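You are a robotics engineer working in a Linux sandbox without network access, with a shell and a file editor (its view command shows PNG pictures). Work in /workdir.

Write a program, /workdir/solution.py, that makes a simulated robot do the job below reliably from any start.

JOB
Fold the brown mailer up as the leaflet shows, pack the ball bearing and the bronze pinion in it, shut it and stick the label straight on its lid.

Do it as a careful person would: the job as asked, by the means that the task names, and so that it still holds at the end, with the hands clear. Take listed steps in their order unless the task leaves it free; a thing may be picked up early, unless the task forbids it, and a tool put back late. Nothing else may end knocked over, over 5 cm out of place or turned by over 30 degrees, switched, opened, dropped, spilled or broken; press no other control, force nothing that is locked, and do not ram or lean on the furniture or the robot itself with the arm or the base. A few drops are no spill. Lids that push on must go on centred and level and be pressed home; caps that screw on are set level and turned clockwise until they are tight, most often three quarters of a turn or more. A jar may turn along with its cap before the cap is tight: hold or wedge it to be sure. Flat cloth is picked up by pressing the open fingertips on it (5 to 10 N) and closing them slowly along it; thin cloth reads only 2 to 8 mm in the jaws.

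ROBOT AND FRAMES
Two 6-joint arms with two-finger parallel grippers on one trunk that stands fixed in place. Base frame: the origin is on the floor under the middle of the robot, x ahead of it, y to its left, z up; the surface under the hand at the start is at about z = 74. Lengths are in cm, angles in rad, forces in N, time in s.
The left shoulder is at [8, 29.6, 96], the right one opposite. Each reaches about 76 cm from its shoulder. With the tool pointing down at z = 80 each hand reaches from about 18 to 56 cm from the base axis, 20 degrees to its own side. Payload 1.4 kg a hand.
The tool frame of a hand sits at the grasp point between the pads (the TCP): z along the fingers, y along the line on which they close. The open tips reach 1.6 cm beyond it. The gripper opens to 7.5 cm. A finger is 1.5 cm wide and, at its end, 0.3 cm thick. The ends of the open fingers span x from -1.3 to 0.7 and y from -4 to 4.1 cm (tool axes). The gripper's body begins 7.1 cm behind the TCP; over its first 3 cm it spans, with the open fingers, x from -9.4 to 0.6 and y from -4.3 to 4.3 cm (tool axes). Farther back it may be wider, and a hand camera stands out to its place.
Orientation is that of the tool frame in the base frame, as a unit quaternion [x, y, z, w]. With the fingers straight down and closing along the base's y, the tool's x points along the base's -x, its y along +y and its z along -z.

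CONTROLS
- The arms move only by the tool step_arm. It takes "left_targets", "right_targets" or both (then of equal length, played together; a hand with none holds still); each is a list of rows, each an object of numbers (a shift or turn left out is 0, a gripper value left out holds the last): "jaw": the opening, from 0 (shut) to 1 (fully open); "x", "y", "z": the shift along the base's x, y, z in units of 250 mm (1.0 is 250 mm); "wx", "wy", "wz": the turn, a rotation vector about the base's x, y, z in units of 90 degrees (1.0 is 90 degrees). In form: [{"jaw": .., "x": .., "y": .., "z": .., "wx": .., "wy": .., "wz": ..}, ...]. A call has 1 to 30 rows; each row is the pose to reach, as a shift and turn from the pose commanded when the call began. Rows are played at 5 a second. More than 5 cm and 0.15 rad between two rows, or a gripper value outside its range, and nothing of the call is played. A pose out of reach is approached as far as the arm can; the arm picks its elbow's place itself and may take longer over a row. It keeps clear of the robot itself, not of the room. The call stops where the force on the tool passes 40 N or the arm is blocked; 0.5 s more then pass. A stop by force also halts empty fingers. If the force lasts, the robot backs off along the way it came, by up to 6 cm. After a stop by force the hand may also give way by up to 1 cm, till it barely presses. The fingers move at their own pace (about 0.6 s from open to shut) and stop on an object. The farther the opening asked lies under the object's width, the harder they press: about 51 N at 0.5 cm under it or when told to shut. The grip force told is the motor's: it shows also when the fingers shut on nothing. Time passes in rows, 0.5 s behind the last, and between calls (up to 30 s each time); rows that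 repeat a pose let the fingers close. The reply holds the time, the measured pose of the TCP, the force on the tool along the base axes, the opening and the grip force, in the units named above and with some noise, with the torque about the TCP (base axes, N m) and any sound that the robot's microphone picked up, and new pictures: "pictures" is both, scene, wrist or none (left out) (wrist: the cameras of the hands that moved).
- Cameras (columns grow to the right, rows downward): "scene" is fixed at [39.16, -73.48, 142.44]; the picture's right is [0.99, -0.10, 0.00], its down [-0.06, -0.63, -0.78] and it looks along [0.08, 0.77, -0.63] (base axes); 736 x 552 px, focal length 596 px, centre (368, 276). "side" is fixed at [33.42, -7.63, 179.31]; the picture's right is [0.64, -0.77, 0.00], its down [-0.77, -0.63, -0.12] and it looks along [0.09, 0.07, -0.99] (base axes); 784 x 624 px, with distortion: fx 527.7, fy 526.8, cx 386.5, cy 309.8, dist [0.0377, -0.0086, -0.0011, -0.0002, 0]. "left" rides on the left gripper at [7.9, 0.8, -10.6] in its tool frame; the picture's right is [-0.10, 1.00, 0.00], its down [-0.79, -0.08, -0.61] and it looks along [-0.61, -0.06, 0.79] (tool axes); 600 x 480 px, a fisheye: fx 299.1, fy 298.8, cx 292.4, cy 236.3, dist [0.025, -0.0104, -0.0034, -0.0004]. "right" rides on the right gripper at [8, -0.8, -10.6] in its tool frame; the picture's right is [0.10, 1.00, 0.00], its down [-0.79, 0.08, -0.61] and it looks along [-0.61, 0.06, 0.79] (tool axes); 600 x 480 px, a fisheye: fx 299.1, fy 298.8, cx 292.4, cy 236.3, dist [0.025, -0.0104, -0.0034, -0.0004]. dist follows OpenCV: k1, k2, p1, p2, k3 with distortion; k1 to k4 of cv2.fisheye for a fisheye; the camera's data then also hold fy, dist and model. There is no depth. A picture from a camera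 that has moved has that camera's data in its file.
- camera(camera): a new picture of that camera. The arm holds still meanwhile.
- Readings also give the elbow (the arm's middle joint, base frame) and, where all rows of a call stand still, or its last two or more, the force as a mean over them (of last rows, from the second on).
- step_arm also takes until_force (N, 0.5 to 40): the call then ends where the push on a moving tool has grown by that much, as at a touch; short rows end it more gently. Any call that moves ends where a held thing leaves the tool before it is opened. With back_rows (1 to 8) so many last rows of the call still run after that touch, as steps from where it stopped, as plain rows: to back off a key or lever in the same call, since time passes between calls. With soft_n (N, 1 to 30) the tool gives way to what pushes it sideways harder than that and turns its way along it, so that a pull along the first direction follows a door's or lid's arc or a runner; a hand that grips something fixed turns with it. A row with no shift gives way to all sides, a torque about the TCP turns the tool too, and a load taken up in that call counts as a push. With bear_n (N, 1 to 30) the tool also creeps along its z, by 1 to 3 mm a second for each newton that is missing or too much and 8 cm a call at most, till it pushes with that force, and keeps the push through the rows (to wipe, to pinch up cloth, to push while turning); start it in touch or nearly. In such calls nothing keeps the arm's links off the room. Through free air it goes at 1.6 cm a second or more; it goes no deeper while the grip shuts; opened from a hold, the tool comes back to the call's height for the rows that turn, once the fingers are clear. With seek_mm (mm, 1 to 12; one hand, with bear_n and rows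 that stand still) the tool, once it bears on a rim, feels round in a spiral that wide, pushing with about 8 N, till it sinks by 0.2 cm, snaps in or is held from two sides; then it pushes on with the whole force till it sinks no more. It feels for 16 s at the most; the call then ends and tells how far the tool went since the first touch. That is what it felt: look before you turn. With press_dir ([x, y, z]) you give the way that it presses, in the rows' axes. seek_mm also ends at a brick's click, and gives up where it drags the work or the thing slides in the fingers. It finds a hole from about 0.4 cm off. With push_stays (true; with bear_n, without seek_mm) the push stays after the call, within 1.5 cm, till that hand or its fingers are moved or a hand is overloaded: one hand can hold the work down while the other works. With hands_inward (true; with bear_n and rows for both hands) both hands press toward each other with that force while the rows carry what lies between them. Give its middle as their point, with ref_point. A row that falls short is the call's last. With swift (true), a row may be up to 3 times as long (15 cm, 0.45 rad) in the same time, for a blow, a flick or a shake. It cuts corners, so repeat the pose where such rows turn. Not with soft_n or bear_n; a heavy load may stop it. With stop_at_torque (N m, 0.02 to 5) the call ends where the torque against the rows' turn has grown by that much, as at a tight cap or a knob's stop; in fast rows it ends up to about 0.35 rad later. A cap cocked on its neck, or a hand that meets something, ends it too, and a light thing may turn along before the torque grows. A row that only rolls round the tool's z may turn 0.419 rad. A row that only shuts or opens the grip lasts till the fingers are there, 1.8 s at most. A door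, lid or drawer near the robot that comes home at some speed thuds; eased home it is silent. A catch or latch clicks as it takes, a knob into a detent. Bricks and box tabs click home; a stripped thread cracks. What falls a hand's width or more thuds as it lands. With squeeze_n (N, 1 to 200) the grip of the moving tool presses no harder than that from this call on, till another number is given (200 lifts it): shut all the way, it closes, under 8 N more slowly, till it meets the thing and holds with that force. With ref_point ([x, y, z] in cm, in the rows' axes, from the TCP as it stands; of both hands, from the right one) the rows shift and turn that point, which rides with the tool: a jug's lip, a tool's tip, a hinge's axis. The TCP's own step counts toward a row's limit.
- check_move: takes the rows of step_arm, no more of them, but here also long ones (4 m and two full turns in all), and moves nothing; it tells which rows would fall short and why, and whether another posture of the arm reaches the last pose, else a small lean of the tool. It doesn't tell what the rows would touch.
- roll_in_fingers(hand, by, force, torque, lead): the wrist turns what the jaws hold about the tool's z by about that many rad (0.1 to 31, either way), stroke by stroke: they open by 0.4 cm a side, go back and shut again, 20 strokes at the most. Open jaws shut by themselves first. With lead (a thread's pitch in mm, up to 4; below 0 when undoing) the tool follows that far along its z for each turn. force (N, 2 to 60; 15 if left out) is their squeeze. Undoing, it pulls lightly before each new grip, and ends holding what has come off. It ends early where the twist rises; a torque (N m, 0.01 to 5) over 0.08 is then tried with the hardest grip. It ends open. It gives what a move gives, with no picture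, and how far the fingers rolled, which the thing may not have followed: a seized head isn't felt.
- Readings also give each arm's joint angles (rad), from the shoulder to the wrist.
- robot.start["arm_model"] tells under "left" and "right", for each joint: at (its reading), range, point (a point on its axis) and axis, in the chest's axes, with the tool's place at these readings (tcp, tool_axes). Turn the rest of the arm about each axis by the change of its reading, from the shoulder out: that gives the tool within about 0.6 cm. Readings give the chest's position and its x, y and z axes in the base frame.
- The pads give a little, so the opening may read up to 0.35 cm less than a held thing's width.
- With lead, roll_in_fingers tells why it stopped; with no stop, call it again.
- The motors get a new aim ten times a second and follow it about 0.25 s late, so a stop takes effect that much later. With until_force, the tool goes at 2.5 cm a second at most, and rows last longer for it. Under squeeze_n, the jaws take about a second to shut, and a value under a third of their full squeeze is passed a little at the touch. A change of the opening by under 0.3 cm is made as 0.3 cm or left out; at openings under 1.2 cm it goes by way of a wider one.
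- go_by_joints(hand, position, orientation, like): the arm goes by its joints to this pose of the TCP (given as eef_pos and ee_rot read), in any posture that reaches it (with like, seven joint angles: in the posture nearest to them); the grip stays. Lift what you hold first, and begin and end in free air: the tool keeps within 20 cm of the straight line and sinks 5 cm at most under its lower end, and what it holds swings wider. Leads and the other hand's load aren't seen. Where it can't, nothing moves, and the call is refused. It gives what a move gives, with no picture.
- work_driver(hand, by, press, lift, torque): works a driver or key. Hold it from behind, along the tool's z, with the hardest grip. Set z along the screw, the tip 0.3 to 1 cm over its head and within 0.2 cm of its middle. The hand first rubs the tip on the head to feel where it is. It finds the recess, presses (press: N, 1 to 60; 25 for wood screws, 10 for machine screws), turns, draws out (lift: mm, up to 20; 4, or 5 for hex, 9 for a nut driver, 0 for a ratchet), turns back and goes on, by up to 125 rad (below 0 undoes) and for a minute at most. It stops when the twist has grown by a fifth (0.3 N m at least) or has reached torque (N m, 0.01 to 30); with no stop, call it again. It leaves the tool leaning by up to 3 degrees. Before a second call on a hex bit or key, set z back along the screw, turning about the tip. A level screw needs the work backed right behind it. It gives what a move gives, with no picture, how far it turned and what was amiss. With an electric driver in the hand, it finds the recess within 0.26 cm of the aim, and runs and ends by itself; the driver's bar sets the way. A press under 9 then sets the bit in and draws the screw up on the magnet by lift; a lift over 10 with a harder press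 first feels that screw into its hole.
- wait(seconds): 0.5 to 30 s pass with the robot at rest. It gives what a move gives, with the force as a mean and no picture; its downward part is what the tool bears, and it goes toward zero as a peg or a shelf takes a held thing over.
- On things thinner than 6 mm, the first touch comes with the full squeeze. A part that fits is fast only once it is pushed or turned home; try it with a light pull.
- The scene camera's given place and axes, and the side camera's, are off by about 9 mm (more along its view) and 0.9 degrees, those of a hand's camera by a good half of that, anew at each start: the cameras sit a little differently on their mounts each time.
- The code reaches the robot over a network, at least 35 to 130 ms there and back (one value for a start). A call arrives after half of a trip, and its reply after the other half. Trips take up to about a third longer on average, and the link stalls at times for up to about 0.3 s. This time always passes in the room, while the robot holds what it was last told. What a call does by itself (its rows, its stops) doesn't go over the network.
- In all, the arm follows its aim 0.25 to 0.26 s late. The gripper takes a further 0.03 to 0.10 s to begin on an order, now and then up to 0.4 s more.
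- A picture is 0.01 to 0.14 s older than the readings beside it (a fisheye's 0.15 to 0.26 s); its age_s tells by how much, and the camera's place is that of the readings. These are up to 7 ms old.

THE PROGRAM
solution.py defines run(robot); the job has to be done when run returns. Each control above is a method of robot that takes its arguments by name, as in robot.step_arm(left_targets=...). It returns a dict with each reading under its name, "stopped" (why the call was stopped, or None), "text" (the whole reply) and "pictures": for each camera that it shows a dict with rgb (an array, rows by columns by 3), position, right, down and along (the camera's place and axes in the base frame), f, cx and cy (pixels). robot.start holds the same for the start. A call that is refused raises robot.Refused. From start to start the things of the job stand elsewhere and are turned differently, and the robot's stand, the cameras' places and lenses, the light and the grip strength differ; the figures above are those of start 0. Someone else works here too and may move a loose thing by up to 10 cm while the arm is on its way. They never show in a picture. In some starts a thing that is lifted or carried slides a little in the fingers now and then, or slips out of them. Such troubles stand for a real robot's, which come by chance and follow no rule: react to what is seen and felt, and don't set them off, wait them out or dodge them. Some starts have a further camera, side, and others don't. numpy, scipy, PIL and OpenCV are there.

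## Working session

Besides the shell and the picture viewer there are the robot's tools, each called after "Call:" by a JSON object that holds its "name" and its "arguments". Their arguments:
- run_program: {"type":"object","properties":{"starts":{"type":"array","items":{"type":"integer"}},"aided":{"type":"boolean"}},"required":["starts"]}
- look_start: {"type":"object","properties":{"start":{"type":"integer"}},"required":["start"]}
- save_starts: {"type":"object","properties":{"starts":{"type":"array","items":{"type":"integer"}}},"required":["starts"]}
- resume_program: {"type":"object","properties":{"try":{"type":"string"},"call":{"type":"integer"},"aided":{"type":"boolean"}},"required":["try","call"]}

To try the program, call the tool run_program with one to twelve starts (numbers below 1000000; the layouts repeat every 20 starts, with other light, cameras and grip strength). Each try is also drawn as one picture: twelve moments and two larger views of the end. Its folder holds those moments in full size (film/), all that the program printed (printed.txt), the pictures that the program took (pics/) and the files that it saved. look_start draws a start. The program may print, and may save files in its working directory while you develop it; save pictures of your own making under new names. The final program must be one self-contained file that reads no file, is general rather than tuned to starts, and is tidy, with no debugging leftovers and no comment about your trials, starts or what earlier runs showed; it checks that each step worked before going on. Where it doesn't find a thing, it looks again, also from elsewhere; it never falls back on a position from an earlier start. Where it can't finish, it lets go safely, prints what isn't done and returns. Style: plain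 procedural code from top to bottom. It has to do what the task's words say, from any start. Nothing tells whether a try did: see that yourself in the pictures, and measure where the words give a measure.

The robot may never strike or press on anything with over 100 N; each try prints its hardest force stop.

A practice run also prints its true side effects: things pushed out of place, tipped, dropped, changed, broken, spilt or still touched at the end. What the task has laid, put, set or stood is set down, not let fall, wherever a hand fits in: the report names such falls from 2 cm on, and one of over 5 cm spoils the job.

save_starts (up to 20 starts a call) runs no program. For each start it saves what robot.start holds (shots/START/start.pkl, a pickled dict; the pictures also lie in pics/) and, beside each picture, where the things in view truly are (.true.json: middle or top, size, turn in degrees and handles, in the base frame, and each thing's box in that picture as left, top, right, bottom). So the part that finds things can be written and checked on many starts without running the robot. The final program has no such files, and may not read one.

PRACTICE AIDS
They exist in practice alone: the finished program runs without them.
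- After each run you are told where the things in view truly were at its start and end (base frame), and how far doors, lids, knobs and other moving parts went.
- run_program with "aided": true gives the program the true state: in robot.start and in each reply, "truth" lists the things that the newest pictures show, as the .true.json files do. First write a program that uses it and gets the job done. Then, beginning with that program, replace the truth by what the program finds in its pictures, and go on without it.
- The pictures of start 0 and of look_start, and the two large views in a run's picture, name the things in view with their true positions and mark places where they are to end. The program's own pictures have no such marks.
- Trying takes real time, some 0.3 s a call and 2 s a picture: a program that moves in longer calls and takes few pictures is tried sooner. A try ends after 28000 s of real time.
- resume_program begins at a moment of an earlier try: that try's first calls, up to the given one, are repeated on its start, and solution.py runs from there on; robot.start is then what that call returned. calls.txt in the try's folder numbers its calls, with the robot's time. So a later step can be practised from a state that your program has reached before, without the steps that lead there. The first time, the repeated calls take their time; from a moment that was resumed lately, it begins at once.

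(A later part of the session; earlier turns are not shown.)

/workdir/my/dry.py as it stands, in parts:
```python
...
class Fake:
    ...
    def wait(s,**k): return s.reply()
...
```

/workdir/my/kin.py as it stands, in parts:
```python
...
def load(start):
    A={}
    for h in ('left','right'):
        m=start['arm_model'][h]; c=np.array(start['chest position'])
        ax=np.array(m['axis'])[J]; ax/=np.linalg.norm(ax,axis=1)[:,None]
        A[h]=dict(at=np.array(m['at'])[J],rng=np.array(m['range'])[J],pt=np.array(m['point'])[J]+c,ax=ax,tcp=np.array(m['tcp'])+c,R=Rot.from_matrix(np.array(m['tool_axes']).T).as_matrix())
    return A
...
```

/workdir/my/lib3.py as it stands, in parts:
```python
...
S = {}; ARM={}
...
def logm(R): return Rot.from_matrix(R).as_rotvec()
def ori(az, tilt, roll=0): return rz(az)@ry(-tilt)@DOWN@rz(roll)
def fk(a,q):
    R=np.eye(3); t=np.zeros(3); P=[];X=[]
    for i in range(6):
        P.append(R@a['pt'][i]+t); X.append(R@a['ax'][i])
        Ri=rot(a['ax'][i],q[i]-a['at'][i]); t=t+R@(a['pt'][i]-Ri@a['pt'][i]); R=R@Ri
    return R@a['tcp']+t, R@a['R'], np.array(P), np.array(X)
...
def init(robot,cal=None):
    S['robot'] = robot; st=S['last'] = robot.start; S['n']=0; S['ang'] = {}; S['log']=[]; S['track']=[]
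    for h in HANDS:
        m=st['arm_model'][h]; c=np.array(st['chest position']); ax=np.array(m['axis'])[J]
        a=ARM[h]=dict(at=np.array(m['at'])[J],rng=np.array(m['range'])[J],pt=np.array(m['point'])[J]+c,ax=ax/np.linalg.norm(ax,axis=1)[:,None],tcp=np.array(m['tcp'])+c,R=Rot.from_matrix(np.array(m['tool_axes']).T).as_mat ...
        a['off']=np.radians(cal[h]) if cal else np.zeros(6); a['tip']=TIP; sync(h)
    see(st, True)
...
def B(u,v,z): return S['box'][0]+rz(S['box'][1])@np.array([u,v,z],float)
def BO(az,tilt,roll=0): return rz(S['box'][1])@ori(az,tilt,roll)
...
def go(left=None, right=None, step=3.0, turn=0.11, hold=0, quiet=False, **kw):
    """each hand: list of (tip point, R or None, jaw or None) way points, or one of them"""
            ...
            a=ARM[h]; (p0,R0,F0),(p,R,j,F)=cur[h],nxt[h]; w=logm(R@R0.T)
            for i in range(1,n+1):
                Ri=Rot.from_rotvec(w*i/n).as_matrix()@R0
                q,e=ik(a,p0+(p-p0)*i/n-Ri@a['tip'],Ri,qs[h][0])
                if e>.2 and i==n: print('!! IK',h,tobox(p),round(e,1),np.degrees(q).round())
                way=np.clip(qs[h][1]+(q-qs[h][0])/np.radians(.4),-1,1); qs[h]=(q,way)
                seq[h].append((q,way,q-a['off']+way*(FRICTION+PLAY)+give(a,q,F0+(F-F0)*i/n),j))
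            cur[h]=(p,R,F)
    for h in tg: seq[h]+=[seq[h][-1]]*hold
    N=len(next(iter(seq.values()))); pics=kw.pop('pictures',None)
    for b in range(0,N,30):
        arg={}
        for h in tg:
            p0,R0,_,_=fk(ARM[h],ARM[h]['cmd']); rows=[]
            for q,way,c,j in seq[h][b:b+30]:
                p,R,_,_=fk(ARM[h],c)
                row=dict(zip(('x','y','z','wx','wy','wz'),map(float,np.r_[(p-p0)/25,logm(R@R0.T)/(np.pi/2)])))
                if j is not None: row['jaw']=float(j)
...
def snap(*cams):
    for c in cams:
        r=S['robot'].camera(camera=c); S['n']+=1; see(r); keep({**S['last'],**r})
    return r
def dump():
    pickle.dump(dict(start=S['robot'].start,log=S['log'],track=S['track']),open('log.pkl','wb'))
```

Call:
{"name": "run_program", "arguments": {"starts": [2], "aided": true}}

```text
start 2: the program ran to its end; ended at 23 s after 11 calls; force stops 0; side effects: rp box is still touched; picture: runs/012_start2/film.png
truly, at the start (base frame, cm): brown mailer middle [43.0, -0.7, 74.1], turned -83.0 degrees; ball bearing middle [45.4, 35.4, 76.0], turned -93.0 degrees; brown mailer inside top [43.4, -0.7, 74.3], turned -83.0 degrees; bronze pinion middle [55.4, 35.0, 76.0], turned -93.0 degrees; label middle [47.3, -33.3, 81.5], turned -70.0 degrees; brown mailer right front ear middle [35.6, -13.3, 74.1], turned to -0.0 degrees (shut 90.0, open 0.0); brown mailer front wall middle [34.1, -1.8, 74.1], turned to 0.0 degrees (shut 90.0, open 0.0); brown mailer right outer wall middle [44.4, -13.0, 74.1], turned to -0.0 degrees (shut 90.0, open 0.0); brown mailer right wall top middle [44.8, -16.4, 74.1], turned to 0.0 degrees (shut 90.0, open 0.0); brown mailer right inner wall middle [45.2, -19.7, 74.1], turned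 to 0.0 degrees (shut 90.0, open 0.0); brown mailer left front ear middle [32.9, 9.8, 74.1], turned to -0.0 degrees (shut 90.0, open 0.0); brown mailer right back ear middle [53.1, -11.2, 74.1], turned to 0.0 degrees (shut 90.0, open 0.0); brown mailer back wall middle [51.9, 0.3, 74.1], turned to -0.0 degrees (shut 90.0, open 0.0); brown mailer left outer wall middle [41.5, 11.6, 74.1], turned to -0.0 degrees (shut 90.0, open 0.0); label feeder middle [51.5, -31.7, 77.7], turned -70.0 degrees; brown mailer left wall top middle [41.1, 15.0, 74.1], turned to 0.0 degrees (shut 90.0, open 0.0)
truly, at the end (base frame, cm): brown mailer middle [43.8, -0.4, 74.1], turned -88.0 degrees; ball bearing middle [45.4, 35.4, 76.0], turned -93.0 degrees; brown mailer inside top [44.2, -0.4, 74.3], turned -88.0 degrees; bronze pinion middle [55.4, 35.0, 76.0], turned -93.0 degrees; label middle [47.3, -33.3, 81.5], turned -70.0 degrees; brown mailer right outer wall middle [44.2, -12.8, 74.2], turned to 0.0 degrees (shut 90.0, open 0.0); brown mailer right back ear middle [53.0, -11.7, 74.2], turned to 0.0 degrees (shut 90.0, open 0.0); brown mailer right wall top middle [44.3, -16.2, 74.2], turned to -0.0 degrees (shut 90.0, open 0.0); brown mailer back wall middle [52.7, -0.1, 74.1], turned to 0.0 degrees (shut 90.0, open 0.0); brown mailer right front ear middle [35.4, -12.3, 74.2], turned to 0.0 degrees (shut 90.0, open 0.0); brown mailer right inner wall middle [44.5, -19.5, 74.2], turned to -0.0 degrees (shut 90.0, open 0.0); brown mailer front wall middle [34.9, -0.7, 74.2], turned to 0.0 degrees (shut 90.0, open 0.0); brown mailer left front ear middle [34.5, 10.9, 74.2], turned to 0.0 degrees (shut 90.0, open 0.0); brown mailer left outer wall middle [43.3, 12.0, 74.2],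 turned to 0.0 degrees (shut 90.0, open 0.0); brown mailer right lid wing middle [62.0, -10.2, 74.2], turned to 0.0 degrees (shut 90.0, open 0.0); brown mailer lid middle [61.5, 0.2, 74.1], turned to -0.0 degrees (shut 90.0, open 0.0)
truly, parts that move: brown mailer right front ear turns from 90 (shut) to 0 (open) degrees: -0 at the start, -0 to -0 on the way, 0 at the end; brown mailer front wall turns from 90 (shut) to 0 (open) degrees: 0 at the start, 0 to 0 on the way, 0 at the end; brown mailer right outer wall turns from 90 (shut) to 0 (open) degrees: -0 at the start, -0 to -0 on the way, 0 at the end; brown mailer right wall top turns from 90 (shut) to 0 (open) degrees: 0 at the start, 0 to 0 on the way, -0 at the end; brown mailer right inner wall turns from 90 (shut) to 0 (open) degrees: 0 at the start, 0 to 0 on the way, -0 at the end; brown mailer left front ear turns from 90 (shut) to 0 (open) degrees: -0 at the start, -0 to -0 on the way, 0 at the end; brown mailer right back ear turns from 90 (shut) to 0 (open) degrees: 0 at the start, 0 to 0 on the way, 0 at the end; brown mailer back wall turns from 90 (shut) to 0 (open) degrees: -0 at the start, -0 to -0 on the way, 0 at the end
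   TRUE [43.0, -0.7, 74.1] 7 t0 
3 l [-13.    6.   -0.1] got [-13.1   6.3  -0.2] F [-1.0, 0.3, 3.8] 7.5
3 r [ 2. -7.  0.] got [ 1.7 -7.1 -0.1] F [-0.6, 0.3, 15.9]
   TRUE [43.0, -0.7, 74.1] 7 t0 
4 l [-12.    6.   -0.1] got [-11.    6.3  -0.1] F [-4.3, 0.9, 0.2] 7.5
   TRUE [43.7, -0.5, 74.1] 3 t0 
5 l [-11.9   6.    1. ] got [-9.3  5.2  1.4] F [0.2, 0.4, -0.8] 7.5
   TRUE [43.8, -0.4, 74.1] 2 t0 
6 l [-11.4   6.    2.5] got [-9.   5.5  2.7] F [-1.0, 1.0, -1.3] 7.5
   TRUE [43.8, -0.4, 74.1] 2 t0 
7 l [-10.2   6.    4.2] got [-8.5  5.7  3.9] F [-1.1, -0.4, -0.2] 7.5
   TRUE [43.8, -0.4, 74.1] 2 t0 
8 l [-8.   6.   5.6] got [-7.6  6.   4.7] F [-1.7, 1.9, 0.0] 7.5
   TRUE [43.8, -0.4, 74.1] 2 t0 
9 l [-10.9   6.    8.6] got [-11.1   6.    8.5] F [2.4, -2.3, 0.5] 7.5
   TRUE [43.8, -0.4, 74.1] 2 t0 
   TRUE [43.8, -0.4, 74.1] 2 t0
```

```bash
cd /workdir; python3 my/mont.py 12 left 0:3 3 1 100,0,500,300; cp my/a.png my/b.png; python3 my/mont.py 12 scene 0:3 3 2 200,170,480,420
```

```text
/workdir/runs/012_start2 6
(300, 1200, 3)
/workdir/runs/012_start2 9
(500, 1680, 3)
```

View /workdir/my/b.png

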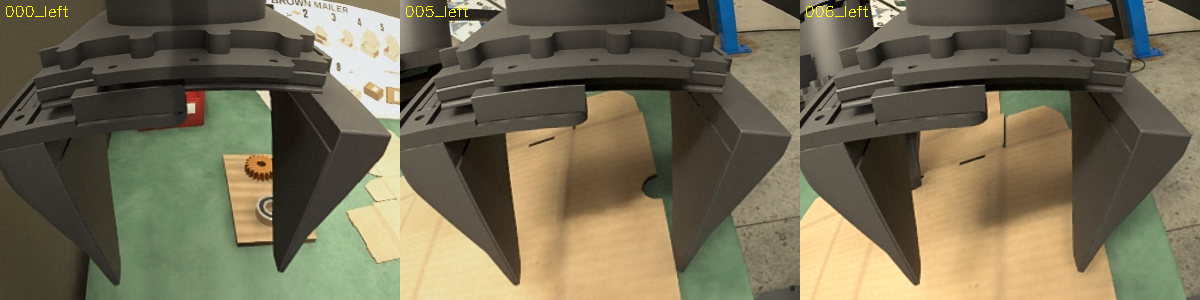

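View /workdir/my/a.png

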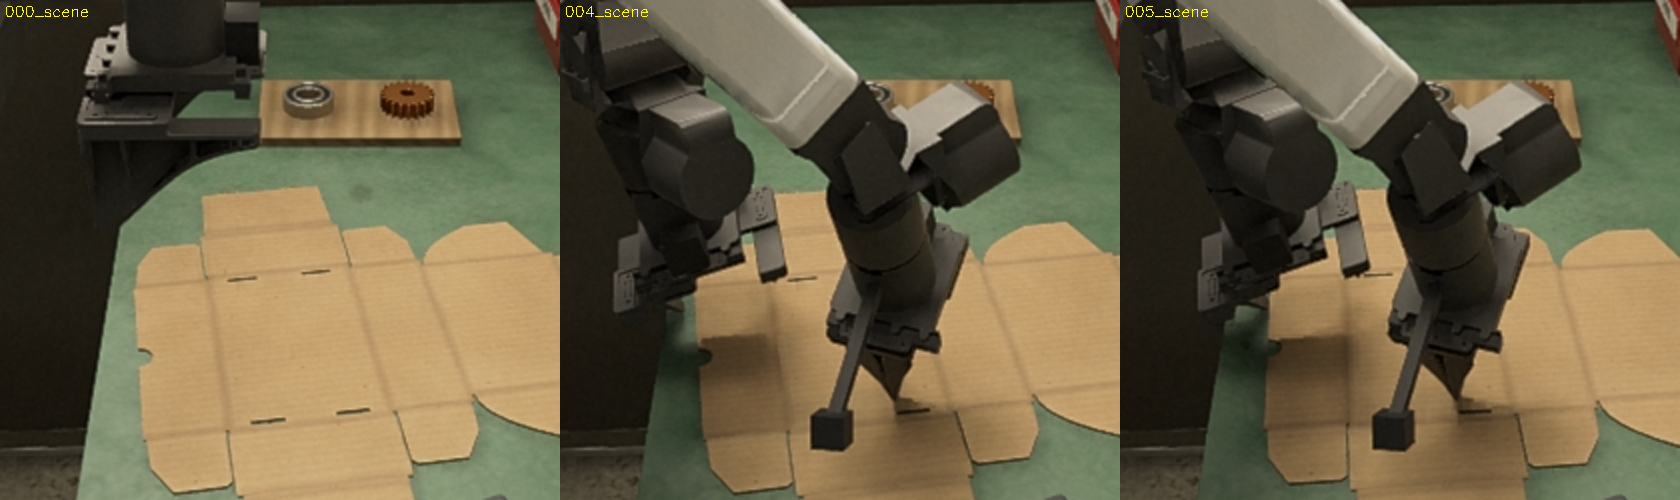

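```bash
cd /workdir
cat >> my/lib3.py <<'E'
def rebox():
    S['box']=S['true']
def drag(x,y,yaw,n=5):
    L=(-55,20); Rr=(55,20)
    go(left=(B(0,9,6),BO(*L),0),right=(B(0,-9,6),BO(*Rr),0),quiet=1)
    go(left=[(B(0,9,.3),BO(*L),0),(B(0,9,0),BO(*L),0,[0,0,-n])],right=[(B(0,-9,.3),BO(*Rr),0),(B(0,-9,0),BO(*Rr),0,[0,0,-n])],quiet=1,hold=1)
    S['box']=(np.array([x,y,74.]),yaw)
    go(left=(B(0,9,0),BO(*L),0,[0,0,-n]),right=(B(0,-9,0),BO(*Rr),0,[0,0,-n]),step=1,hold=2)
    go(left=[(B(0,9,0),BO(*L),0),(B(0,9,6),BO(*L),0)],right=[(B(0,-9,0),BO(*Rr),0),(B(0,-9,6),BO(*Rr),0)],quiet=1,pictures='scene')
    rebox()
E
cat my/lib3.py > solution.py; cat >> solution.py <<'E'
def run(robot):
    init(robot,CAL2)
    drag(35.5,0,0)
    H=BO(70,30); R=BO(-50,30)
    go(left=(B(-15,5,6),R,0),right=(B(3,-5,3),H,0),quiet=1)
    go(left=[(B(-14.5,5,-2.5),R,0),(B(-10.5,5,-2.5),R,0)],right=[(B(3,-5,0.2),H,0),(B(3,-5,0),H,0,[0,0,-15])],hold=1,pictures='scene')
    def arc(t,r=4.8): return B(-5.9-r*np.cos(np.radians(t)),5,r*np.sin(np.radians(t)))
    for t0,t in ((-20,0),(0,20),(20,45)):
        go(left=[(arc(x),R,0) for x in np.linspace(t0,t,4)[1:]],hold=1,pictures='scene')
    go(left=(arc(20,9),R,0),hold=2,pictures='both')
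    robot.wait(seconds=5); snap('scene')
    dump()
E
python3 my/dry.py 2 2>&1 | grep -E '!!|Error'
```

```text
(no output)
```

Call:
{"name": "run_program", "arguments": {"starts": [2], "aided": true}}

```text
start 2: the program ran to its end; ended at 21 s after 12 calls; force stops 0; side effects: none; picture: runs/013_start2/film.png
truly, at the start (base frame, cm): brown mailer middle [43.0, -0.7, 74.1], turned -83.0 degrees; ball bearing middle [45.4, 35.4, 76.0], turned -93.0 degrees; brown mailer inside top [43.4, -0.7, 74.3], turned -83.0 degrees; bronze pinion middle [55.4, 35.0, 76.0], turned -93.0 degrees; label middle [47.3, -33.3, 81.5], turned -70.0 degrees; brown mailer right front ear middle [35.6, -13.3, 74.1], turned to -0.0 degrees (shut 90.0, open 0.0); brown mailer front wall middle [34.1, -1.8, 74.1], turned to 0.0 degrees (shut 90.0, open 0.0); brown mailer right outer wall middle [44.4, -13.0, 74.1], turned to -0.0 degrees (shut 90.0, open 0.0); brown mailer right wall top middle [44.8, -16.4, 74.1], turned to 0.0 degrees (shut 90.0, open 0.0); brown mailer right inner wall middle [45.2, -19.7, 74.1], turned to 0.0 degrees (shut 90.0, open 0.0); brown mailer left front ear middle [32.9, 9.8, 74.1], turned to -0.0 degrees (shut 90.0, open 0.0); brown mailer right back ear middle [53.1, -11.2, 74.1], turned to 0.0 degrees (shut 90.0, open 0.0); brown mailer back wall middle [51.9, 0.3, 74.1], turned to -0.0 degrees (shut 90.0, open 0.0); brown mailer left outer wall middle [41.5, 11.6, 74.1], turned to -0.0 degrees (shut 90.0, open 0.0); label feeder middle [51.5, -31.7, 77.7], turned -70.0 degrees; brown mailer left wall top middle [41.1, 15.0, 74.1], turned to 0.0 degrees (shut 90.0, open 0.0)
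truly, at the end (base frame, cm): brown mailer middle [39.0, -0.3, 74.2], turned -86.0 degrees; ball bearing middle [45.4, 35.4, 76.0], turned -93.0 degrees; brown mailer inside top [39.4, -0.3, 74.3], turned -86.0 degrees; bronze pinion middle [55.4, 35.0, 76.0], turned -93.0 degrees; label middle [47.3, -33.3, 81.5], turned -70.0 degrees; brown mailer right outer wall middle [39.9, -12.7, 74.2], turned to 0.0 degrees (shut 90.0, open 0.0); brown mailer right back ear middle [48.6, -11.2, 74.2], turned to 0.0 degrees (shut 90.0, open 0.0); brown mailer back wall middle [47.9, 0.4, 74.2], turned to -0.0 degrees (shut 90.0, open 0.0); brown mailer right wall top middle [40.1, -16.1, 74.2], turned to 0.0 degrees (shut 90.0, open 0.0); brown mailer left front ear middle [29.3, 10.6, 74.2], turned to 0.0 degrees (shut 90.0, open 0.0); brown mailer front wall middle [30.1, -1.0, 74.2], turned to 0.0 degrees (shut 90.0, open 0.0); brown mailer right front ear middle [31.0, -12.5, 74.2], turned to 0.0 degrees (shut 90.0, open 0.0); brown mailer right inner wall middle [40.4, -19.4, 74.2], turned to 0.0 degrees (shut 90.0, open 0.0); brown mailer right lid wing middle [57.5, -9.4, 74.2], turned to 0.0 degrees (shut 90.0, open 0.0); brown mailer lid middle [56.7, 1.0, 74.2], turned to 0.0 degrees (shut 90.0, open 0.0); brown mailer left outer wall middle [38.0, 12.1, 74.2], turned to -0.0 degrees (shut 90.0, open 0.0)
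truly, parts that move: brown mailer right front ear turns from 90 (shut) to 0 (open) degrees: -0 at the start, -0 to -0 on the way, 0 at the end; brown mailer front wall turns from 90 (shut) to 0 (open) degrees: 0 at the start, 0 to 0 on the way, 0 at the end; brown mailer right outer wall turns from 90 (shut) to 0 (open) degrees: -0 at the start, -0 to -0 on the way, 0 at the end; brown mailer right wall top turns from 90 (shut) to 0 (open) degrees: 0 at the start, 0 to 0 on the way, 0 at the end; brown mailer right inner wall turns from 90 (shut) to 0 (open) degrees: 0 at the start, 0 to 0 on the way, 0 at the end; brown mailer left front ear turns from 90 (shut) to 0 (open) degrees: -0 at the start, -0 to -0 on the way, 0 at the end; brown mailer right back ear turns from 90 (shut) to 0 (open) degrees: 0 at the start, 0 to 0 on the way, 0 at the end; brown mailer back wall turns from 90 (shut) to 0 (open) degrees: -0 at the start, -0 to -0 on the way, -0 at the end
   TRUE [43.0, -0.7, 74.1] 7 t0 
3 l [0. 9. 0.] got [0.9 8.6 0.2] F [2.4, -0.7, 2.9]
3 r [ 0. -9.  0.] got [ 1.4 -8.9  0.2] F [2.9, 0.5, 2.5]
   TRUE [39.0, -0.3, 74.2] 4 t0 
6 l [-10.5   5.   -2.5] got [-15.2   4.9   6.1] F [1.4, -1.4, 0.1] left hand out of reach, approached as far as the arm can: row 1 (row 1: the arm would meet the robot's body; short by 3.4 cm and 0.017 rad)
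6 r [ 3. -5.  0.] got [ 3.  -5.3  1.9] F [-2.3, -0.4, -0.2] left hand out of reach, approached as far as the arm can: row 1 (row 1: the arm would meet the robot's body; short by 3.4 cm and 0.017 rad)
   TRUE [39.0, -0.3, 74.2] 4 t0 
7 l [-10.7   5.    0. ] got [-15.2   4.9   6.1] F [1.3, -1.3, 0.0] left hand out of reach, approached as far as the arm can: row 1 (row 1: the arm would meet the robot's body; short by 3.2 cm and 0.017 rad)
   TRUE [39.0, -0.3, 74.2] 4 t0 
8 l [-10.4   5.    1.6] got [-15.2   4.9   6.1] F [2.1, -0.8, -0.5] left hand out of reach, approached as far as the arm can: row 1 (row 1: the arm would meet the robot's body; short by 2.6 cm and 0.0 rad)
   TRUE [39.0, -0.3, 74.2] 4 t0 
9 l [-9.3  5.   3.4] got [-15.2   4.9   6.1] F [0.5, -1.9, 0.5] left hand out of reach, approached as far as the arm can: row 1 (row 1: the arm would meet the robot's body; short by 2.4 cm and 0.0 rad)
   TRUE [39.0, -0.3, 74.2] 4 t0 
10 l [-14.4   5.    3.1] got [-15.2   4.9   6.1] F [0.9, -1.2, 0.4] left hand out of reach, approached as far as the arm can: row 1 (row 1: the arm would meet the robot's body; short by 2.1 cm and 0.017 rad)
   TRUE [39.0, -0.3, 74.2] 4 t0 
   TRUE [39.0, -0.3, 74.2] 4 t0
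```

```bash
cd /workdir
cat my/lib3.py > solution.py; cat >> solution.py <<'E'
def run(robot):
    init(robot,CAL2)
    drag(35.5,0,0,11)
    H=BO(70,25); R=BO(-10,25,90)
    go(left=(B(-13,5,6),R,0),right=(B(3,-5,3),H,0),quiet=1)
    go(left=[(B(-13,5,-2.5),R,0),(B(-11,5,-2.5),R,0)],right=[(B(3,-5,0.2),H,0),(B(3,-5,0),H,0,[0,0,-15])],hold=1,pictures='scene')
    def arc(t,r=4.8): return B(-5.9-r*np.cos(np.radians(t)),5,r*np.sin(np.radians(t)))
    for t0,t in ((-20,0),(0,20),(20,45)):
        go(left=[(arc(x),R,0) for x in np.linspace(t0,t,4)[1:]],hold=1,pictures='scene')
    go(left=(arc(20,8),R,0),hold=2,pictures='both')
    robot.wait(seconds=5); snap('scene')
    dump()
E
python3 my/dry.py 2 2>&1 | grep -E '!!|Error'
```

```text
(no output)
```

Call:
{"name": "run_program", "arguments": {"starts": [2], "aided": true}}

```text
start 2: the program ran to its end; ended at 22 s after 12 calls; force stops 0; side effects: none; picture: runs/014_start2/film.png
truly, at the start (base frame, cm): brown mailer middle [43.0, -0.7, 74.1], turned -83.0 degrees; ball bearing middle [45.4, 35.4, 76.0], turned -93.0 degrees; brown mailer inside top [43.4, -0.7, 74.3], turned -83.0 degrees; bronze pinion middle [55.4, 35.0, 76.0], turned -93.0 degrees; label middle [47.3, -33.3, 81.5], turned -70.0 degrees; brown mailer right front ear middle [35.6, -13.3, 74.1], turned to -0.0 degrees (shut 90.0, open 0.0); brown mailer front wall middle [34.1, -1.8, 74.1], turned to 0.0 degrees (shut 90.0, open 0.0); brown mailer right outer wall middle [44.4, -13.0, 74.1], turned to -0.0 degrees (shut 90.0, open 0.0); brown mailer right wall top middle [44.8, -16.4, 74.1], turned to 0.0 degrees (shut 90.0, open 0.0); brown mailer right inner wall middle [45.2, -19.7, 74.1], turned to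 0.0 degrees (shut 90.0, open 0.0); brown mailer left front ear middle [32.9, 9.8, 74.1], turned to -0.0 degrees (shut 90.0, open 0.0); brown mailer right back ear middle [53.1, -11.2, 74.1], turned to 0.0 degrees (shut 90.0, open 0.0); brown mailer back wall middle [51.9, 0.3, 74.1], turned to -0.0 degrees (shut 90.0, open 0.0); brown mailer left outer wall middle [41.5, 11.6, 74.1], turned to -0.0 degrees (shut 90.0, open 0.0); label feeder middle [51.5, -31.7, 77.7], turned -70.0 degrees; brown mailer left wall top middle [41.1, 15.0, 74.1], turned to 0.0 degrees (shut 90.0, open 0.0)
truly, at the end (base frame, cm): brown mailer middle [38.4, -0.3, 74.2], turned -88.0 degrees; ball bearing middle [45.4, 35.4, 76.0], turned -93.0 degrees; brown mailer inside top [38.8, -0.3, 74.3], turned -88.0 degrees; bronze pinion middle [55.4, 35.0, 76.0], turned -93.0 degrees; label middle [47.3, -33.3, 81.5], turned -70.0 degrees; brown mailer right outer wall middle [38.8, -12.7, 74.2], turned to 0.0 degrees (shut 90.0, open 0.0); brown mailer back wall middle [47.4, 0.0, 74.2], turned to -0.0 degrees (shut 90.0, open 0.0); brown mailer right back ear middle [47.6, -11.6, 74.2], turned to 0.0 degrees (shut 90.0, open 0.0); brown mailer left front ear middle [29.2, 11.0, 74.2], turned to 0.0 degrees (shut 90.0, open 0.0); brown mailer front wall middle [29.5, -0.6, 74.2], turned to 0.0 degrees (shut 90.0, open 0.0); brown mailer right wall top middle [38.9, -16.1, 74.2], turned to 0.0 degrees (shut 90.0, open 0.0); brown mailer right front ear middle [30.0, -12.2, 74.2], turned to 0.0 degrees (shut 90.0, open 0.0); brown mailer right inner wall middle [39.0, -19.4, 74.2], turned to 0.0 degrees (shut 90.0, open 0.0); brown mailer right lid wing middle [56.6, -10.1, 74.2], turned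 to 0.0 degrees (shut 90.0, open 0.0); brown mailer lid middle [56.1, 0.3, 74.2], turned to -0.0 degrees (shut 90.0, open 0.0); brown mailer left outer wall middle [38.0, 12.1, 74.2], turned to 0.0 degrees (shut 90.0, open 0.0)
truly, parts that move: brown mailer right front ear turns from 90 (shut) to 0 (open) degrees: -0 at the start, -0 to -0 on the way, 0 at the end; brown mailer front wall turns from 90 (shut) to 0 (open) degrees: 0 at the start, 0 to 0 on the way, 0 at the end; brown mailer right outer wall turns from 90 (shut) to 0 (open) degrees: -0 at the start, -0 to -0 on the way, 0 at the end; brown mailer right wall top turns from 90 (shut) to 0 (open) degrees: 0 at the start, 0 to 0 on the way, 0 at the end; brown mailer right inner wall turns from 90 (shut) to 0 (open) degrees: 0 at the start, 0 to 0 on the way, 0 at the end; brown mailer left front ear turns from 90 (shut) to 0 (open) degrees: -0 at the start, -0 to -0 on the way, 0 at the end; brown mailer right back ear turns from 90 (shut) to 0 (open) degrees: 0 at the start, 0 to 0 on the way, 0 at the end; brown mailer back wall turns from 90 (shut) to 0 (open) degrees: -0 at the start, -0 to -0 on the way, -0 at the end
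   TRUE [43.0, -0.7, 74.1] 7 t0 
3 l [0. 9. 0.] got [1.4 8.8 0.1] F [3.4, -0.7, 6.5]
3 r [ 0. -9.  0.] got [ 2.  -9.2  0.2] F [4.0, 0.1, 5.9]
   TRUE [38.4, -0.3, 74.2] 2 t0 
6 l [-11.    5.   -2.5] got [-13.1   5.3   5.9] F [0.4, 0.1, 1.1] left hand out of reach, approached as far as the arm can: row 1 (row 1: the arm would meet the robot's body; short by 2.8 cm and 0.017 rad)
6 r [ 3. -5.  0.] got [ 3.1 -5.2  2. ] F [-1.9, -1.5, 0.5] left hand out of reach, approached as far as the arm can: row 1 (row 1: the arm would meet the robot's body; short by 2.8 cm and 0.017 rad)
   TRUE [38.4, -0.3, 74.2] 2 t0 
7 l [-10.7   5.    0. ] got [-13.1   5.3   5.9] F [0.1, 0.1, 1.3] left hand out of reach, approached as far as the arm can: row 1 (row 1: the arm would meet the robot's body; short by 3.0 cm and 0.017 rad)
   TRUE [38.4, -0.3, 74.2] 2 t0 
8 l [-10.4   5.    1.6] got [-13.1   5.3   5.9] F [1.1, -0.6, 0.1] left hand out of reach, approached as far as the arm can: row 1 (row 1: the arm would meet the robot's body; short by 3.4 cm and 0.017 rad)
   TRUE [38.4, -0.3, 74.2] 2 t0 
9 l [-9.3  5.   3.4] got [-13.1   5.3   5.9] F [0.1, -0.5, -0.4] left hand out of reach, approached as far as the arm can: row 1 (row 1: the arm would meet the robot's body; short by 2.8 cm and 0.0 rad)
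   TRUE [38.4, -0.3, 74.2] 2 t0 
10 l [-13.4   5.    2.7] got [-13.1   5.3   5.9] F [-0.1, -0.3, 1.3] left hand out of reach, approached as far as the arm can: row 1 (row 1: the arm would meet the robot's body; short by 2.1 cm and 0.017 rad)
   TRUE [38.4, -0.3, 74.2] 2 t0 
   TRUE [38.4, -0.3, 74.2] 2 t0
```

```bash
cd /workdir; ls runs/014_start2/film; python3 my/mont.py 14 scene -1 1 1.3; python3 - <<'E'
import pickle,numpy as np
s=pickle.load(open('/workdir/shots/2/start.pkl','rb'))
print(s['arm_model']['left'])
print([k for k in s])
E
```

```text
00_0s.png
01_6s.png
02_10s.png
03_13s.png
04_14s.png
05_15s.png
06_15s.png
07_16s.png
08_16s.png
09_22s.png
10_22s.png
11_22s.png
/workdir/runs/014_start2 8
(718, 957, 3)
{'at': [-0.68644, 0.07173, 0.0, 1.73835, 1.32191, 1.5797, -0.68365], 'range': [[-2.58309, 3.01942], [-1.53589, 2.05949], [0.0, 0.0], [0.03491, 3.05433], [-1.53589, 1.53589], [0.03491, 3.10669], [-2.05949, 2.05949]], 'point': [[6.0, 30.0, -4.09], [7.55, 31.27, 0.0], [7.55, 31.27, 0.0], [9.01, 32.46, 26.33], [28.52, 48.45, 26.35], [31.63, 51.0, 18.99], [28.58, 48.54, 15.42]], 'axis': [[0.0, 0.0, -1.0], [-0.6337, 0.7736, 0.0], [0.0, 0.0, 0.0], [-0.6337, 0.7736, 0.0], [-0.6337, 0.7736, 0.0], [0.7735, 0.6337, 0.0096], [-0.0018, -0.0129, 0.9999]], 'slides': [False, False, False, False, False, False, False], 'tcp': [24.21, 48.7, 2.32], 'tool_axes': [[-1.0, -0.0027, -0.0018], [-0.0028, 0.9999, 0.0129], [0.0018, 0.0129, -0.9999]]}
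['stopped', 'text', 't', 'left_eef_pos', 'left_ee_rot', 'left_force', 'left_ft_torque', 'left_width', 'left_grip_force', 'left_joint angles', 'left_elbow', 'right_eef_pos', 'right_ee_rot', 'right_force', 'right_ft_torque', 'right_width', 'right_grip_force', 'right_joint angles', 'right_elbow', 'chest position', 'chest axes', 'pictures', 'arm_model']
```

View /workdir/my/a.png

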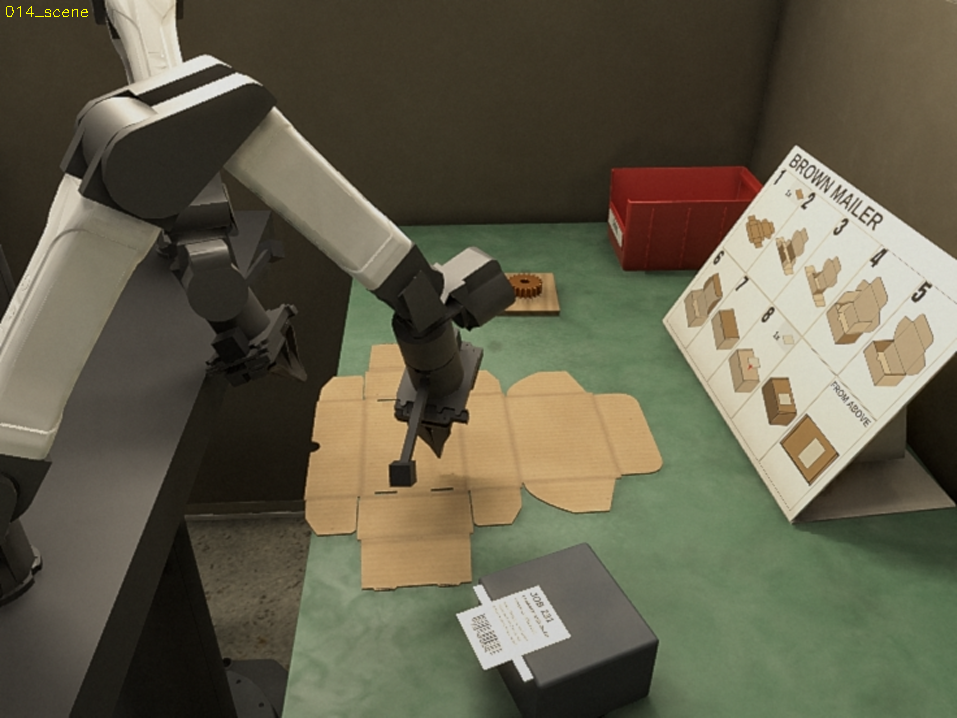

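```bash
cd /workdir; cat >> my/lib3.py <<'E'
def probe(h,pts,other=None):
    """first of the (tip,R) poses that check_move refuses"""
    arg={}
    for hh,P in ((h,pts),(('left' if h=='right' else 'right'),other)):
        if P is None: continue
        p0,R0,_,_=fk(ARM[hh],ARM[hh]['cmd'])
        arg[hh+'_targets']=[dict(zip(('x','y','z','wx','wy','wz'),map(float,np.r_[(p-R@ARM[hh]['tip']-p0)/25,logm(R@R0.T)/(np.pi/2)]))) for p,R in P]
    r=S['robot'].check_move(**arg)
    return [f'{k[:5]} {v}' for k,v in r.items() if 'short' in k]
E
cat my/lib3.py > solution.py; cat >> solution.py <<'E'
import re
def run(robot):
    init(robot,CAL2)
    go(left=(np.array([36,10,85.]),ori(-30,10),0),right=(np.array([36,-35,90.]),ori(0,0),0),quiet=1)
    first=1
    for az,tilt,roll in ((0,0,0),(0,0,90),(0,15,90),(0,30,90),(-90,20,-90),(-90,45,-90),(-90,45,0),(-90,70,0),(-45,30,90),(-45,30,0)):
        s=f'{az,tilt,roll}: '
        for z in (71,76,82,92):
            xs=np.arange(40,10,-1.)
            t=probe('left',[(np.array([x,6,z]),ori(az,tilt,roll)) for x in xs])
            if first: print(t); first=0
            m=re.search(r'row (\d+): ([^;]*);',t[0]) if t else None
            s+=f' z{z}:'+(f'{xs[int(m[1])-1]:.0f}{m[2][-5:]}' if m else '-')
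        print(s)
E
```

```text
(no output)
```

Call:
{"name": "run_program", "arguments": {"starts": [2], "aided": true}}

```text
start 2: the program ran to its end; ended at 7 s after 41 calls; force stops 0; side effects: none; picture: runs/015_start2/film.png
truly, at the start (base frame, cm): brown mailer middle [43.0, -0.7, 74.1], turned -83.0 degrees; ball bearing middle [45.4, 35.4, 76.0], turned -93.0 degrees; brown mailer inside top [43.4, -0.7, 74.3], turned -83.0 degrees; bronze pinion middle [55.4, 35.0, 76.0], turned -93.0 degrees; label middle [47.3, -33.3, 81.5], turned -70.0 degrees; brown mailer right front ear middle [35.6, -13.3, 74.1], turned to -0.0 degrees (shut 90.0, open 0.0); brown mailer front wall middle [34.1, -1.8, 74.1], turned to 0.0 degrees (shut 90.0, open 0.0); brown mailer right outer wall middle [44.4, -13.0, 74.1], turned to -0.0 degrees (shut 90.0, open 0.0); brown mailer right wall top middle [44.8, -16.4, 74.1], turned to 0.0 degrees (shut 90.0, open 0.0); brown mailer right inner wall middle [45.2, -19.7, 74.1], turned to 0.0 degrees (shut 90.0, open 0.0); brown mailer left front ear middle [32.9, 9.8, 74.1], turned to -0.0 degrees (shut 90.0, open 0.0); brown mailer right back ear middle [53.1, -11.2, 74.1], turned to 0.0 degrees (shut 90.0, open 0.0); brown mailer back wall middle [51.9, 0.3, 74.1], turned to -0.0 degrees (shut 90.0, open 0.0); brown mailer left outer wall middle [41.5, 11.6, 74.1], turned to -0.0 degrees (shut 90.0, open 0.0); label feeder middle [51.5, -31.7, 77.7], turned -70.0 degrees; brown mailer left wall top middle [41.1, 15.0, 74.1], turned to 0.0 degrees (shut 90.0, open 0.0)
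truly, at the end (base frame, cm): brown mailer middle [43.0, -0.7, 74.1], turned -83.0 degrees; ball bearing middle [45.4, 35.4, 76.0], turned -93.0 degrees; brown mailer inside top [43.4, -0.7, 74.3], turned -83.0 degrees; bronze pinion middle [55.4, 35.0, 76.0], turned -93.0 degrees; label middle [47.3, -33.3, 81.5], turned -70.0 degrees; brown mailer left front ear middle [32.9, 9.8, 74.1], turned to -0.0 degrees (shut 90.0, open 0.0); brown mailer left outer wall middle [41.5, 11.6, 74.1], turned to -0.0 degrees (shut 90.0, open 0.0); brown mailer left wall top middle [41.1, 15.0, 74.1], turned to 0.0 degrees (shut 90.0, open 0.0); brown mailer left inner wall middle [40.7, 18.3, 74.1], turned to 0.0 degrees (shut 90.0, open 0.0); brown mailer front wall middle [34.1, -1.8, 74.1], turned to 0.0 degrees (shut 90.0, open 0.0); brown mailer left back ear middle [50.4, 11.9, 74.1], turned to 0.0 degrees (shut 90.0, open 0.0); label feeder middle [51.5, -31.7, 77.7], turned -70.0 degrees; brown mailer back wall middle [51.9, 0.3, 74.1], turned to -0.0 degrees (shut 90.0, open 0.0); brown mailer right inner wall middle [45.2, -19.7, 74.1], turned to 0.0 degrees (shut 90.0, open 0.0); brown mailer right wall top middle [44.8, -16.4, 74.1], turned to 0.0 degrees (shut 90.0, open 0.0); brown mailer right front ear middle [35.6, -13.3, 74.1], turned to -0.0 degrees (shut 90.0, open 0.0)
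truly, parts that move: brown mailer right front ear turns from 90 (shut) to 0 (open) degrees: -0 at the start, -0 to -0 on the way, -0 at the end; brown mailer front wall turns from 90 (shut) to 0 (open) degrees: 0 at the start, 0 to 0 on the way, 0 at the end; brown mailer right outer wall turns from 90 (shut) to 0 (open) degrees: -0 at the start, -0 to -0 on the way, -0 at the end; brown mailer right wall top turns from 90 (shut) to 0 (open) degrees: 0 at the start, 0 to 0 on the way, 0 at the end; brown mailer right inner wall turns from 90 (shut) to 0 (open) degrees: 0 at the start, 0 to 0 on the way, 0 at the end; brown mailer left front ear turns from 90 (shut) to 0 (open) degrees: -0 at the start, -0 to -0 on the way, -0 at the end; brown mailer right back ear turns from 90 (shut) to 0 (open) degrees: 0 at the start, 0 to 0 on the way, 0 at the end; brown mailer back wall turns from 90 (shut) to 0 (open) degrees: -0 at the start, -0 to -0 on the way, -0 at the end
   TRUE [43.0, -0.7, 74.1] 7 t0 
["left  row 15, 16, 17, 18, 19, 20, 21, 22, 23, 24, 25, 26, 27, 28, 29, 30 (row 15: the arm would meet the robot's body; short by 0.6 cm and 0.0 rad; no clear posture reaches the last pose from here)"]
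(0, 0, 0):  z71:26 body z76:16 body z82:16 body z92:-
(0, 0, 90):  z71:20 body z76:20 body z82:17 body z92:-
(0, 15, 90):  z71:22 body z76:22 body z82:18 body z92:-
(0, 30, 90):  z71:27 body z76:24 body z82:20 body z92:11 body
(-90, 20, -90):  z71:26 body z76:16 body z82:16 body z92:-
(-90, 45, -90):  z71:26 body z76:26 body z82:16 body z92:-
(-90, 45, 0):  z71:20 body z76:19 body z82:18 body z92:-
(-90, 70, 0):  z71:25 body z76:20lder) z82:19lder) z92:-
(-45, 30, 90):  z71:28 body z76:28 body z82:23 body z92:11 body
(-45, 30, 0):  z71:26 body z76:27 body z82:19 body z92:-
```

```bash
cd /workdir
python3 - <<'E'
s=open('/workdir/my/lib3.py').read()
a=s.index('def drag'); b=s.index('def probe')
s=s[:a]+'''def drag(x,y,yaw,n=9,mu=.55):
    O=dict(left=(-55,15),right=(55,15)); V=dict(left=9,right=-9)
    def both(z,F=None): return {h:(B(0,V[h],z),BO(*O[h]),0,F and F[h]) for h in HANDS}
    go(**both(5),quiet=1); go(**both(.3),quiet=1); go(**both(0,{h:[0,0,-n] for h in HANDS}),quiet=1,hold=1)
    p0={h:B(0,V[h],0) for h in HANDS}; goal=(np.array([x,y,74.]),yaw); S['box']=goal
    F={h:(B(0,V[h],0)-p0[h])/np.linalg.norm(B(0,V[h],0)-p0[h])*mu*n+[0,0,-n] for h in HANDS}
    go(**{h:[(p0[h],None,0,F[h]),both(0,F)[h]] for h in HANDS},step=.6,hold=1,pictures='scene')
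    go(**both(0),quiet=1); go(**both(5),quiet=1,pictures='scene')
    rebox()
'''+s[b:]
open('/workdir/my/lib3.py','w').write(s)
E
cat my/lib3.py > solution.py; cat >> solution.py <<'E'
def run(robot):
    init(robot,CAL2)
    drag(36.5,0,0)
    H=BO(70,20); R=BO(0,13,90)
    go(left=(B(-12.8,5,6),R,0),right=(B(3,-6,3),H,0),quiet=1)
    go(left=[(B(-12.8,5,-2.),R,0),(B(-11.3,5,-2.),R,0)],right=[(B(3,-6,0.2),H,0),(B(3,-6,0),H,0,[0,0,-15])],hold=1,pictures='scene')
    def arc(t,r=5.6): return B(-5.9-r*np.cos(np.radians(t)),5,r*np.sin(np.radians(t))-2)
    for t0,t in ((0,20),(20,45),(45,60)):
        go(left=[(arc(x),R,0) for x in np.linspace(t0,t,4)[1:]],hold=1,pictures='scene')
    go(left=(B(-12.8,5,2),R,0),hold=2,pictures='both')
    robot.wait(seconds=5); snap('scene')
    dump()
E
python3 my/dry.py 2 2>&1 | grep -E '!!|Error'
```

```text
!! row too long [-4.09  1.34 -0.58  0.05  0.15  0.  ]
!! row too long [-4.09 -0.52 -0.54 -0.02  0.15 -0.  ]
```

Call:
{"name": "run_program", "arguments": {"starts": [2], "aided": true}}

```text
start 2: the program crashed; ended at 6 s after 4 calls; force stops 0; side effects: rp box is still touched; rp box right side is still touched; rp box left side is still touched; picture: runs/016_start2/film.png
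truly, at the start (base frame, cm): brown mailer middle [43.0, -0.7, 74.1], turned -83.0 degrees; ball bearing middle [45.4, 35.4, 76.0], turned -93.0 degrees; brown mailer inside top [43.4, -0.7, 74.3], turned -83.0 degrees; bronze pinion middle [55.4, 35.0, 76.0], turned -93.0 degrees; label middle [47.3, -33.3, 81.5], turned -70.0 degrees; brown mailer right front ear middle [35.6, -13.3, 74.1], turned to -0.0 degrees (shut 90.0, open 0.0); brown mailer front wall middle [34.1, -1.8, 74.1], turned to 0.0 degrees (shut 90.0, open 0.0); brown mailer right outer wall middle [44.4, -13.0, 74.1], turned to -0.0 degrees (shut 90.0, open 0.0); brown mailer right wall top middle [44.8, -16.4, 74.1], turned to 0.0 degrees (shut 90.0, open 0.0); brown mailer right inner wall middle [45.2, -19.7, 74.1], turned to 0.0 degrees (shut 90.0, open 0.0); brown mailer left front ear middle [32.9, 9.8, 74.1], turned to -0.0 degrees (shut 90.0, open 0.0); brown mailer right back ear middle [53.1, -11.2, 74.1], turned to 0.0 degrees (shut 90.0, open 0.0); brown mailer back wall middle [51.9, 0.3, 74.1], turned to -0.0 degrees (shut 90.0, open 0.0); brown mailer left outer wall middle [41.5, 11.6, 74.1], turned to -0.0 degrees (shut 90.0, open 0.0); label feeder middle [51.5, -31.7, 77.7], turned -70.0 degrees; brown mailer left wall top middle [41.1, 15.0, 74.1], turned to 0.0 degrees (shut 90.0, open 0.0)
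truly, at the end (base frame, cm): brown mailer middle [43.0, -0.7, 74.1], turned -83.0 degrees; ball bearing middle [45.4, 35.4, 76.0], turned -93.0 degrees; brown mailer inside top [43.4, -0.7, 74.3], turned -83.0 degrees; bronze pinion middle [55.4, 35.0, 76.0], turned -93.0 degrees; label middle [47.3, -33.3, 81.5], turned -70.0 degrees; brown mailer right outer wall middle [44.4, -13.0, 74.1], turned to -0.0 degrees (shut 90.0, open 0.0); brown mailer left outer wall middle [41.5, 11.6, 74.1], turned to -0.0 degrees (shut 90.0, open 0.0); brown mailer right wall top middle [44.8, -16.4, 74.1], turned to 0.0 degrees (shut 90.0, open 0.0); brown mailer left wall top middle [41.1, 15.0, 74.1], turned to 0.0 degrees (shut 90.0, open 0.0); brown mailer left front ear middle [32.9, 9.8, 74.2], turned to 0.0 degrees (shut 90.0, open 0.0); brown mailer right back ear middle [53.1, -11.2, 74.1], turned to 0.0 degrees (shut 90.0, open 0.0); brown mailer right front ear middle [35.6, -13.3, 74.1], turned to 0.0 degrees (shut 90.0, open 0.0); brown mailer left back ear middle [50.4, 11.9, 74.2], turned to 0.0 degrees (shut 90.0, open 0.0); brown mailer right inner wall middle [45.2, -19.7, 74.1], turned to 0.0 degrees (shut 90.0, open 0.0); brown mailer left inner wall middle [40.7, 18.3, 74.1], turned to 0.0 degrees (shut 90.0, open 0.0); brown mailer front wall middle [34.1, -1.8, 74.1], turned to 0.0 degrees (shut 90.0, open 0.0)
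truly, parts that move: brown mailer right front ear turns from 90 (shut) to 0 (open) degrees: -0 at the start, -0 to -0 on the way, 0 at the end; brown mailer front wall turns from 90 (shut) to 0 (open) degrees: 0 at the start, 0 to 0 on the way, 0 at the end; brown mailer right outer wall turns from 90 (shut) to 0 (open) degrees: -0 at the start, -0 to -0 on the way, -0 at the end; brown mailer right wall top turns from 90 (shut) to 0 (open) degrees: 0 at the start, 0 to 0 on the way, 0 at the end; brown mailer right inner wall turns from 90 (shut) to 0 (open) degrees: 0 at the start, 0 to 0 on the way, 0 at the end; brown mailer left front ear turns from 90 (shut) to 0 (open) degrees: -0 at the start, -0 to -0 on the way, 0 at the end; brown mailer right back ear turns from 90 (shut) to 0 (open) degrees: 0 at the start, 0 to 0 on the way, 0 at the end; brown mailer back wall turns from 90 (shut) to 0 (open) degrees: -0 at the start, -0 to -0 on the way, -0 at the end
   TRUE [43.0, -0.7, 74.1] 7 t0 
Traceback (most recent call last):
  File "solution.py", line 142, in run
    drag(36.5,0,0)
    ~~~~^^^^^^^^^^
  File "solution.py", line 128, in drag
    go(**{h:[(p0[h],None,0,F[h]),both(0,F)[h]] for h in HANDS},step=.6,hold=1,pictures='scene')
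    ~~^^^^^^^^^^^^^^^^^^^^^^^^^^^^^^^^^^^^^^^^^^^^^^^^^^^^^^^^^^^^^^^^^^^^^^^^^^^^^^^^^^^^^^^^^
  File "solution.py", line 98, in go
    r=S['robot'].step_arm(**arg,**kw); S['last']=r; S['n']+=1
Refused: row 1 steps farther than a row can; nothing moved
```

```bash
cd /workdir
python3 - <<'E'
s=open('/workdir/my/lib3.py').read()
s=s.replace("    for h in tg: seq[h]+=[seq[h][-1]]*hold\n","""    fine={h:[] for h in tg}; prev={h:ARM[h]['cmd'] for h in tg}
    for i in range(len(next(iter(seq.values())))):
        n=1
        for h in tg:
            p0,R0,_,_=fk(ARM[h],prev[h]); p,R,_,_=fk(ARM[h],seq[h][i][2])
            n=max(n,int(np.ceil(np.linalg.norm(p-p0)/4.3)),int(np.ceil(np.linalg.norm(logm(R@R0.T))/.135)))
        for h in tg:
            q,way,c,j=seq[h][i]; fine[h]+=[(q,way,prev[h]+(c-prev[h])*(k+1)/n,j) for k in range(n)]; prev[h]=c
    seq=fine
    for h in tg: seq[h]+=[seq[h][-1]]*hold
""")
open('/workdir/my/lib3.py','w').write(s)
E
cat > my/mk.sh <<'E'
#!/bin/bash
# usage: my/mk.sh START < run-body ; builds solution.py and dry-runs it
cd /workdir; cat > my/body.py; cat my/lib3.py my/body.py > solution.py
python3 my/dry.py ${1:-2} 2>&1 | grep -E '!!|Error' | head
E
chmod +x my/mk.sh; sed -n '/^def run/,$p' solution.py > /tmp/b.py; my/mk.sh 2 < /tmp/b.py; echo ok
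```

```text
ok
```

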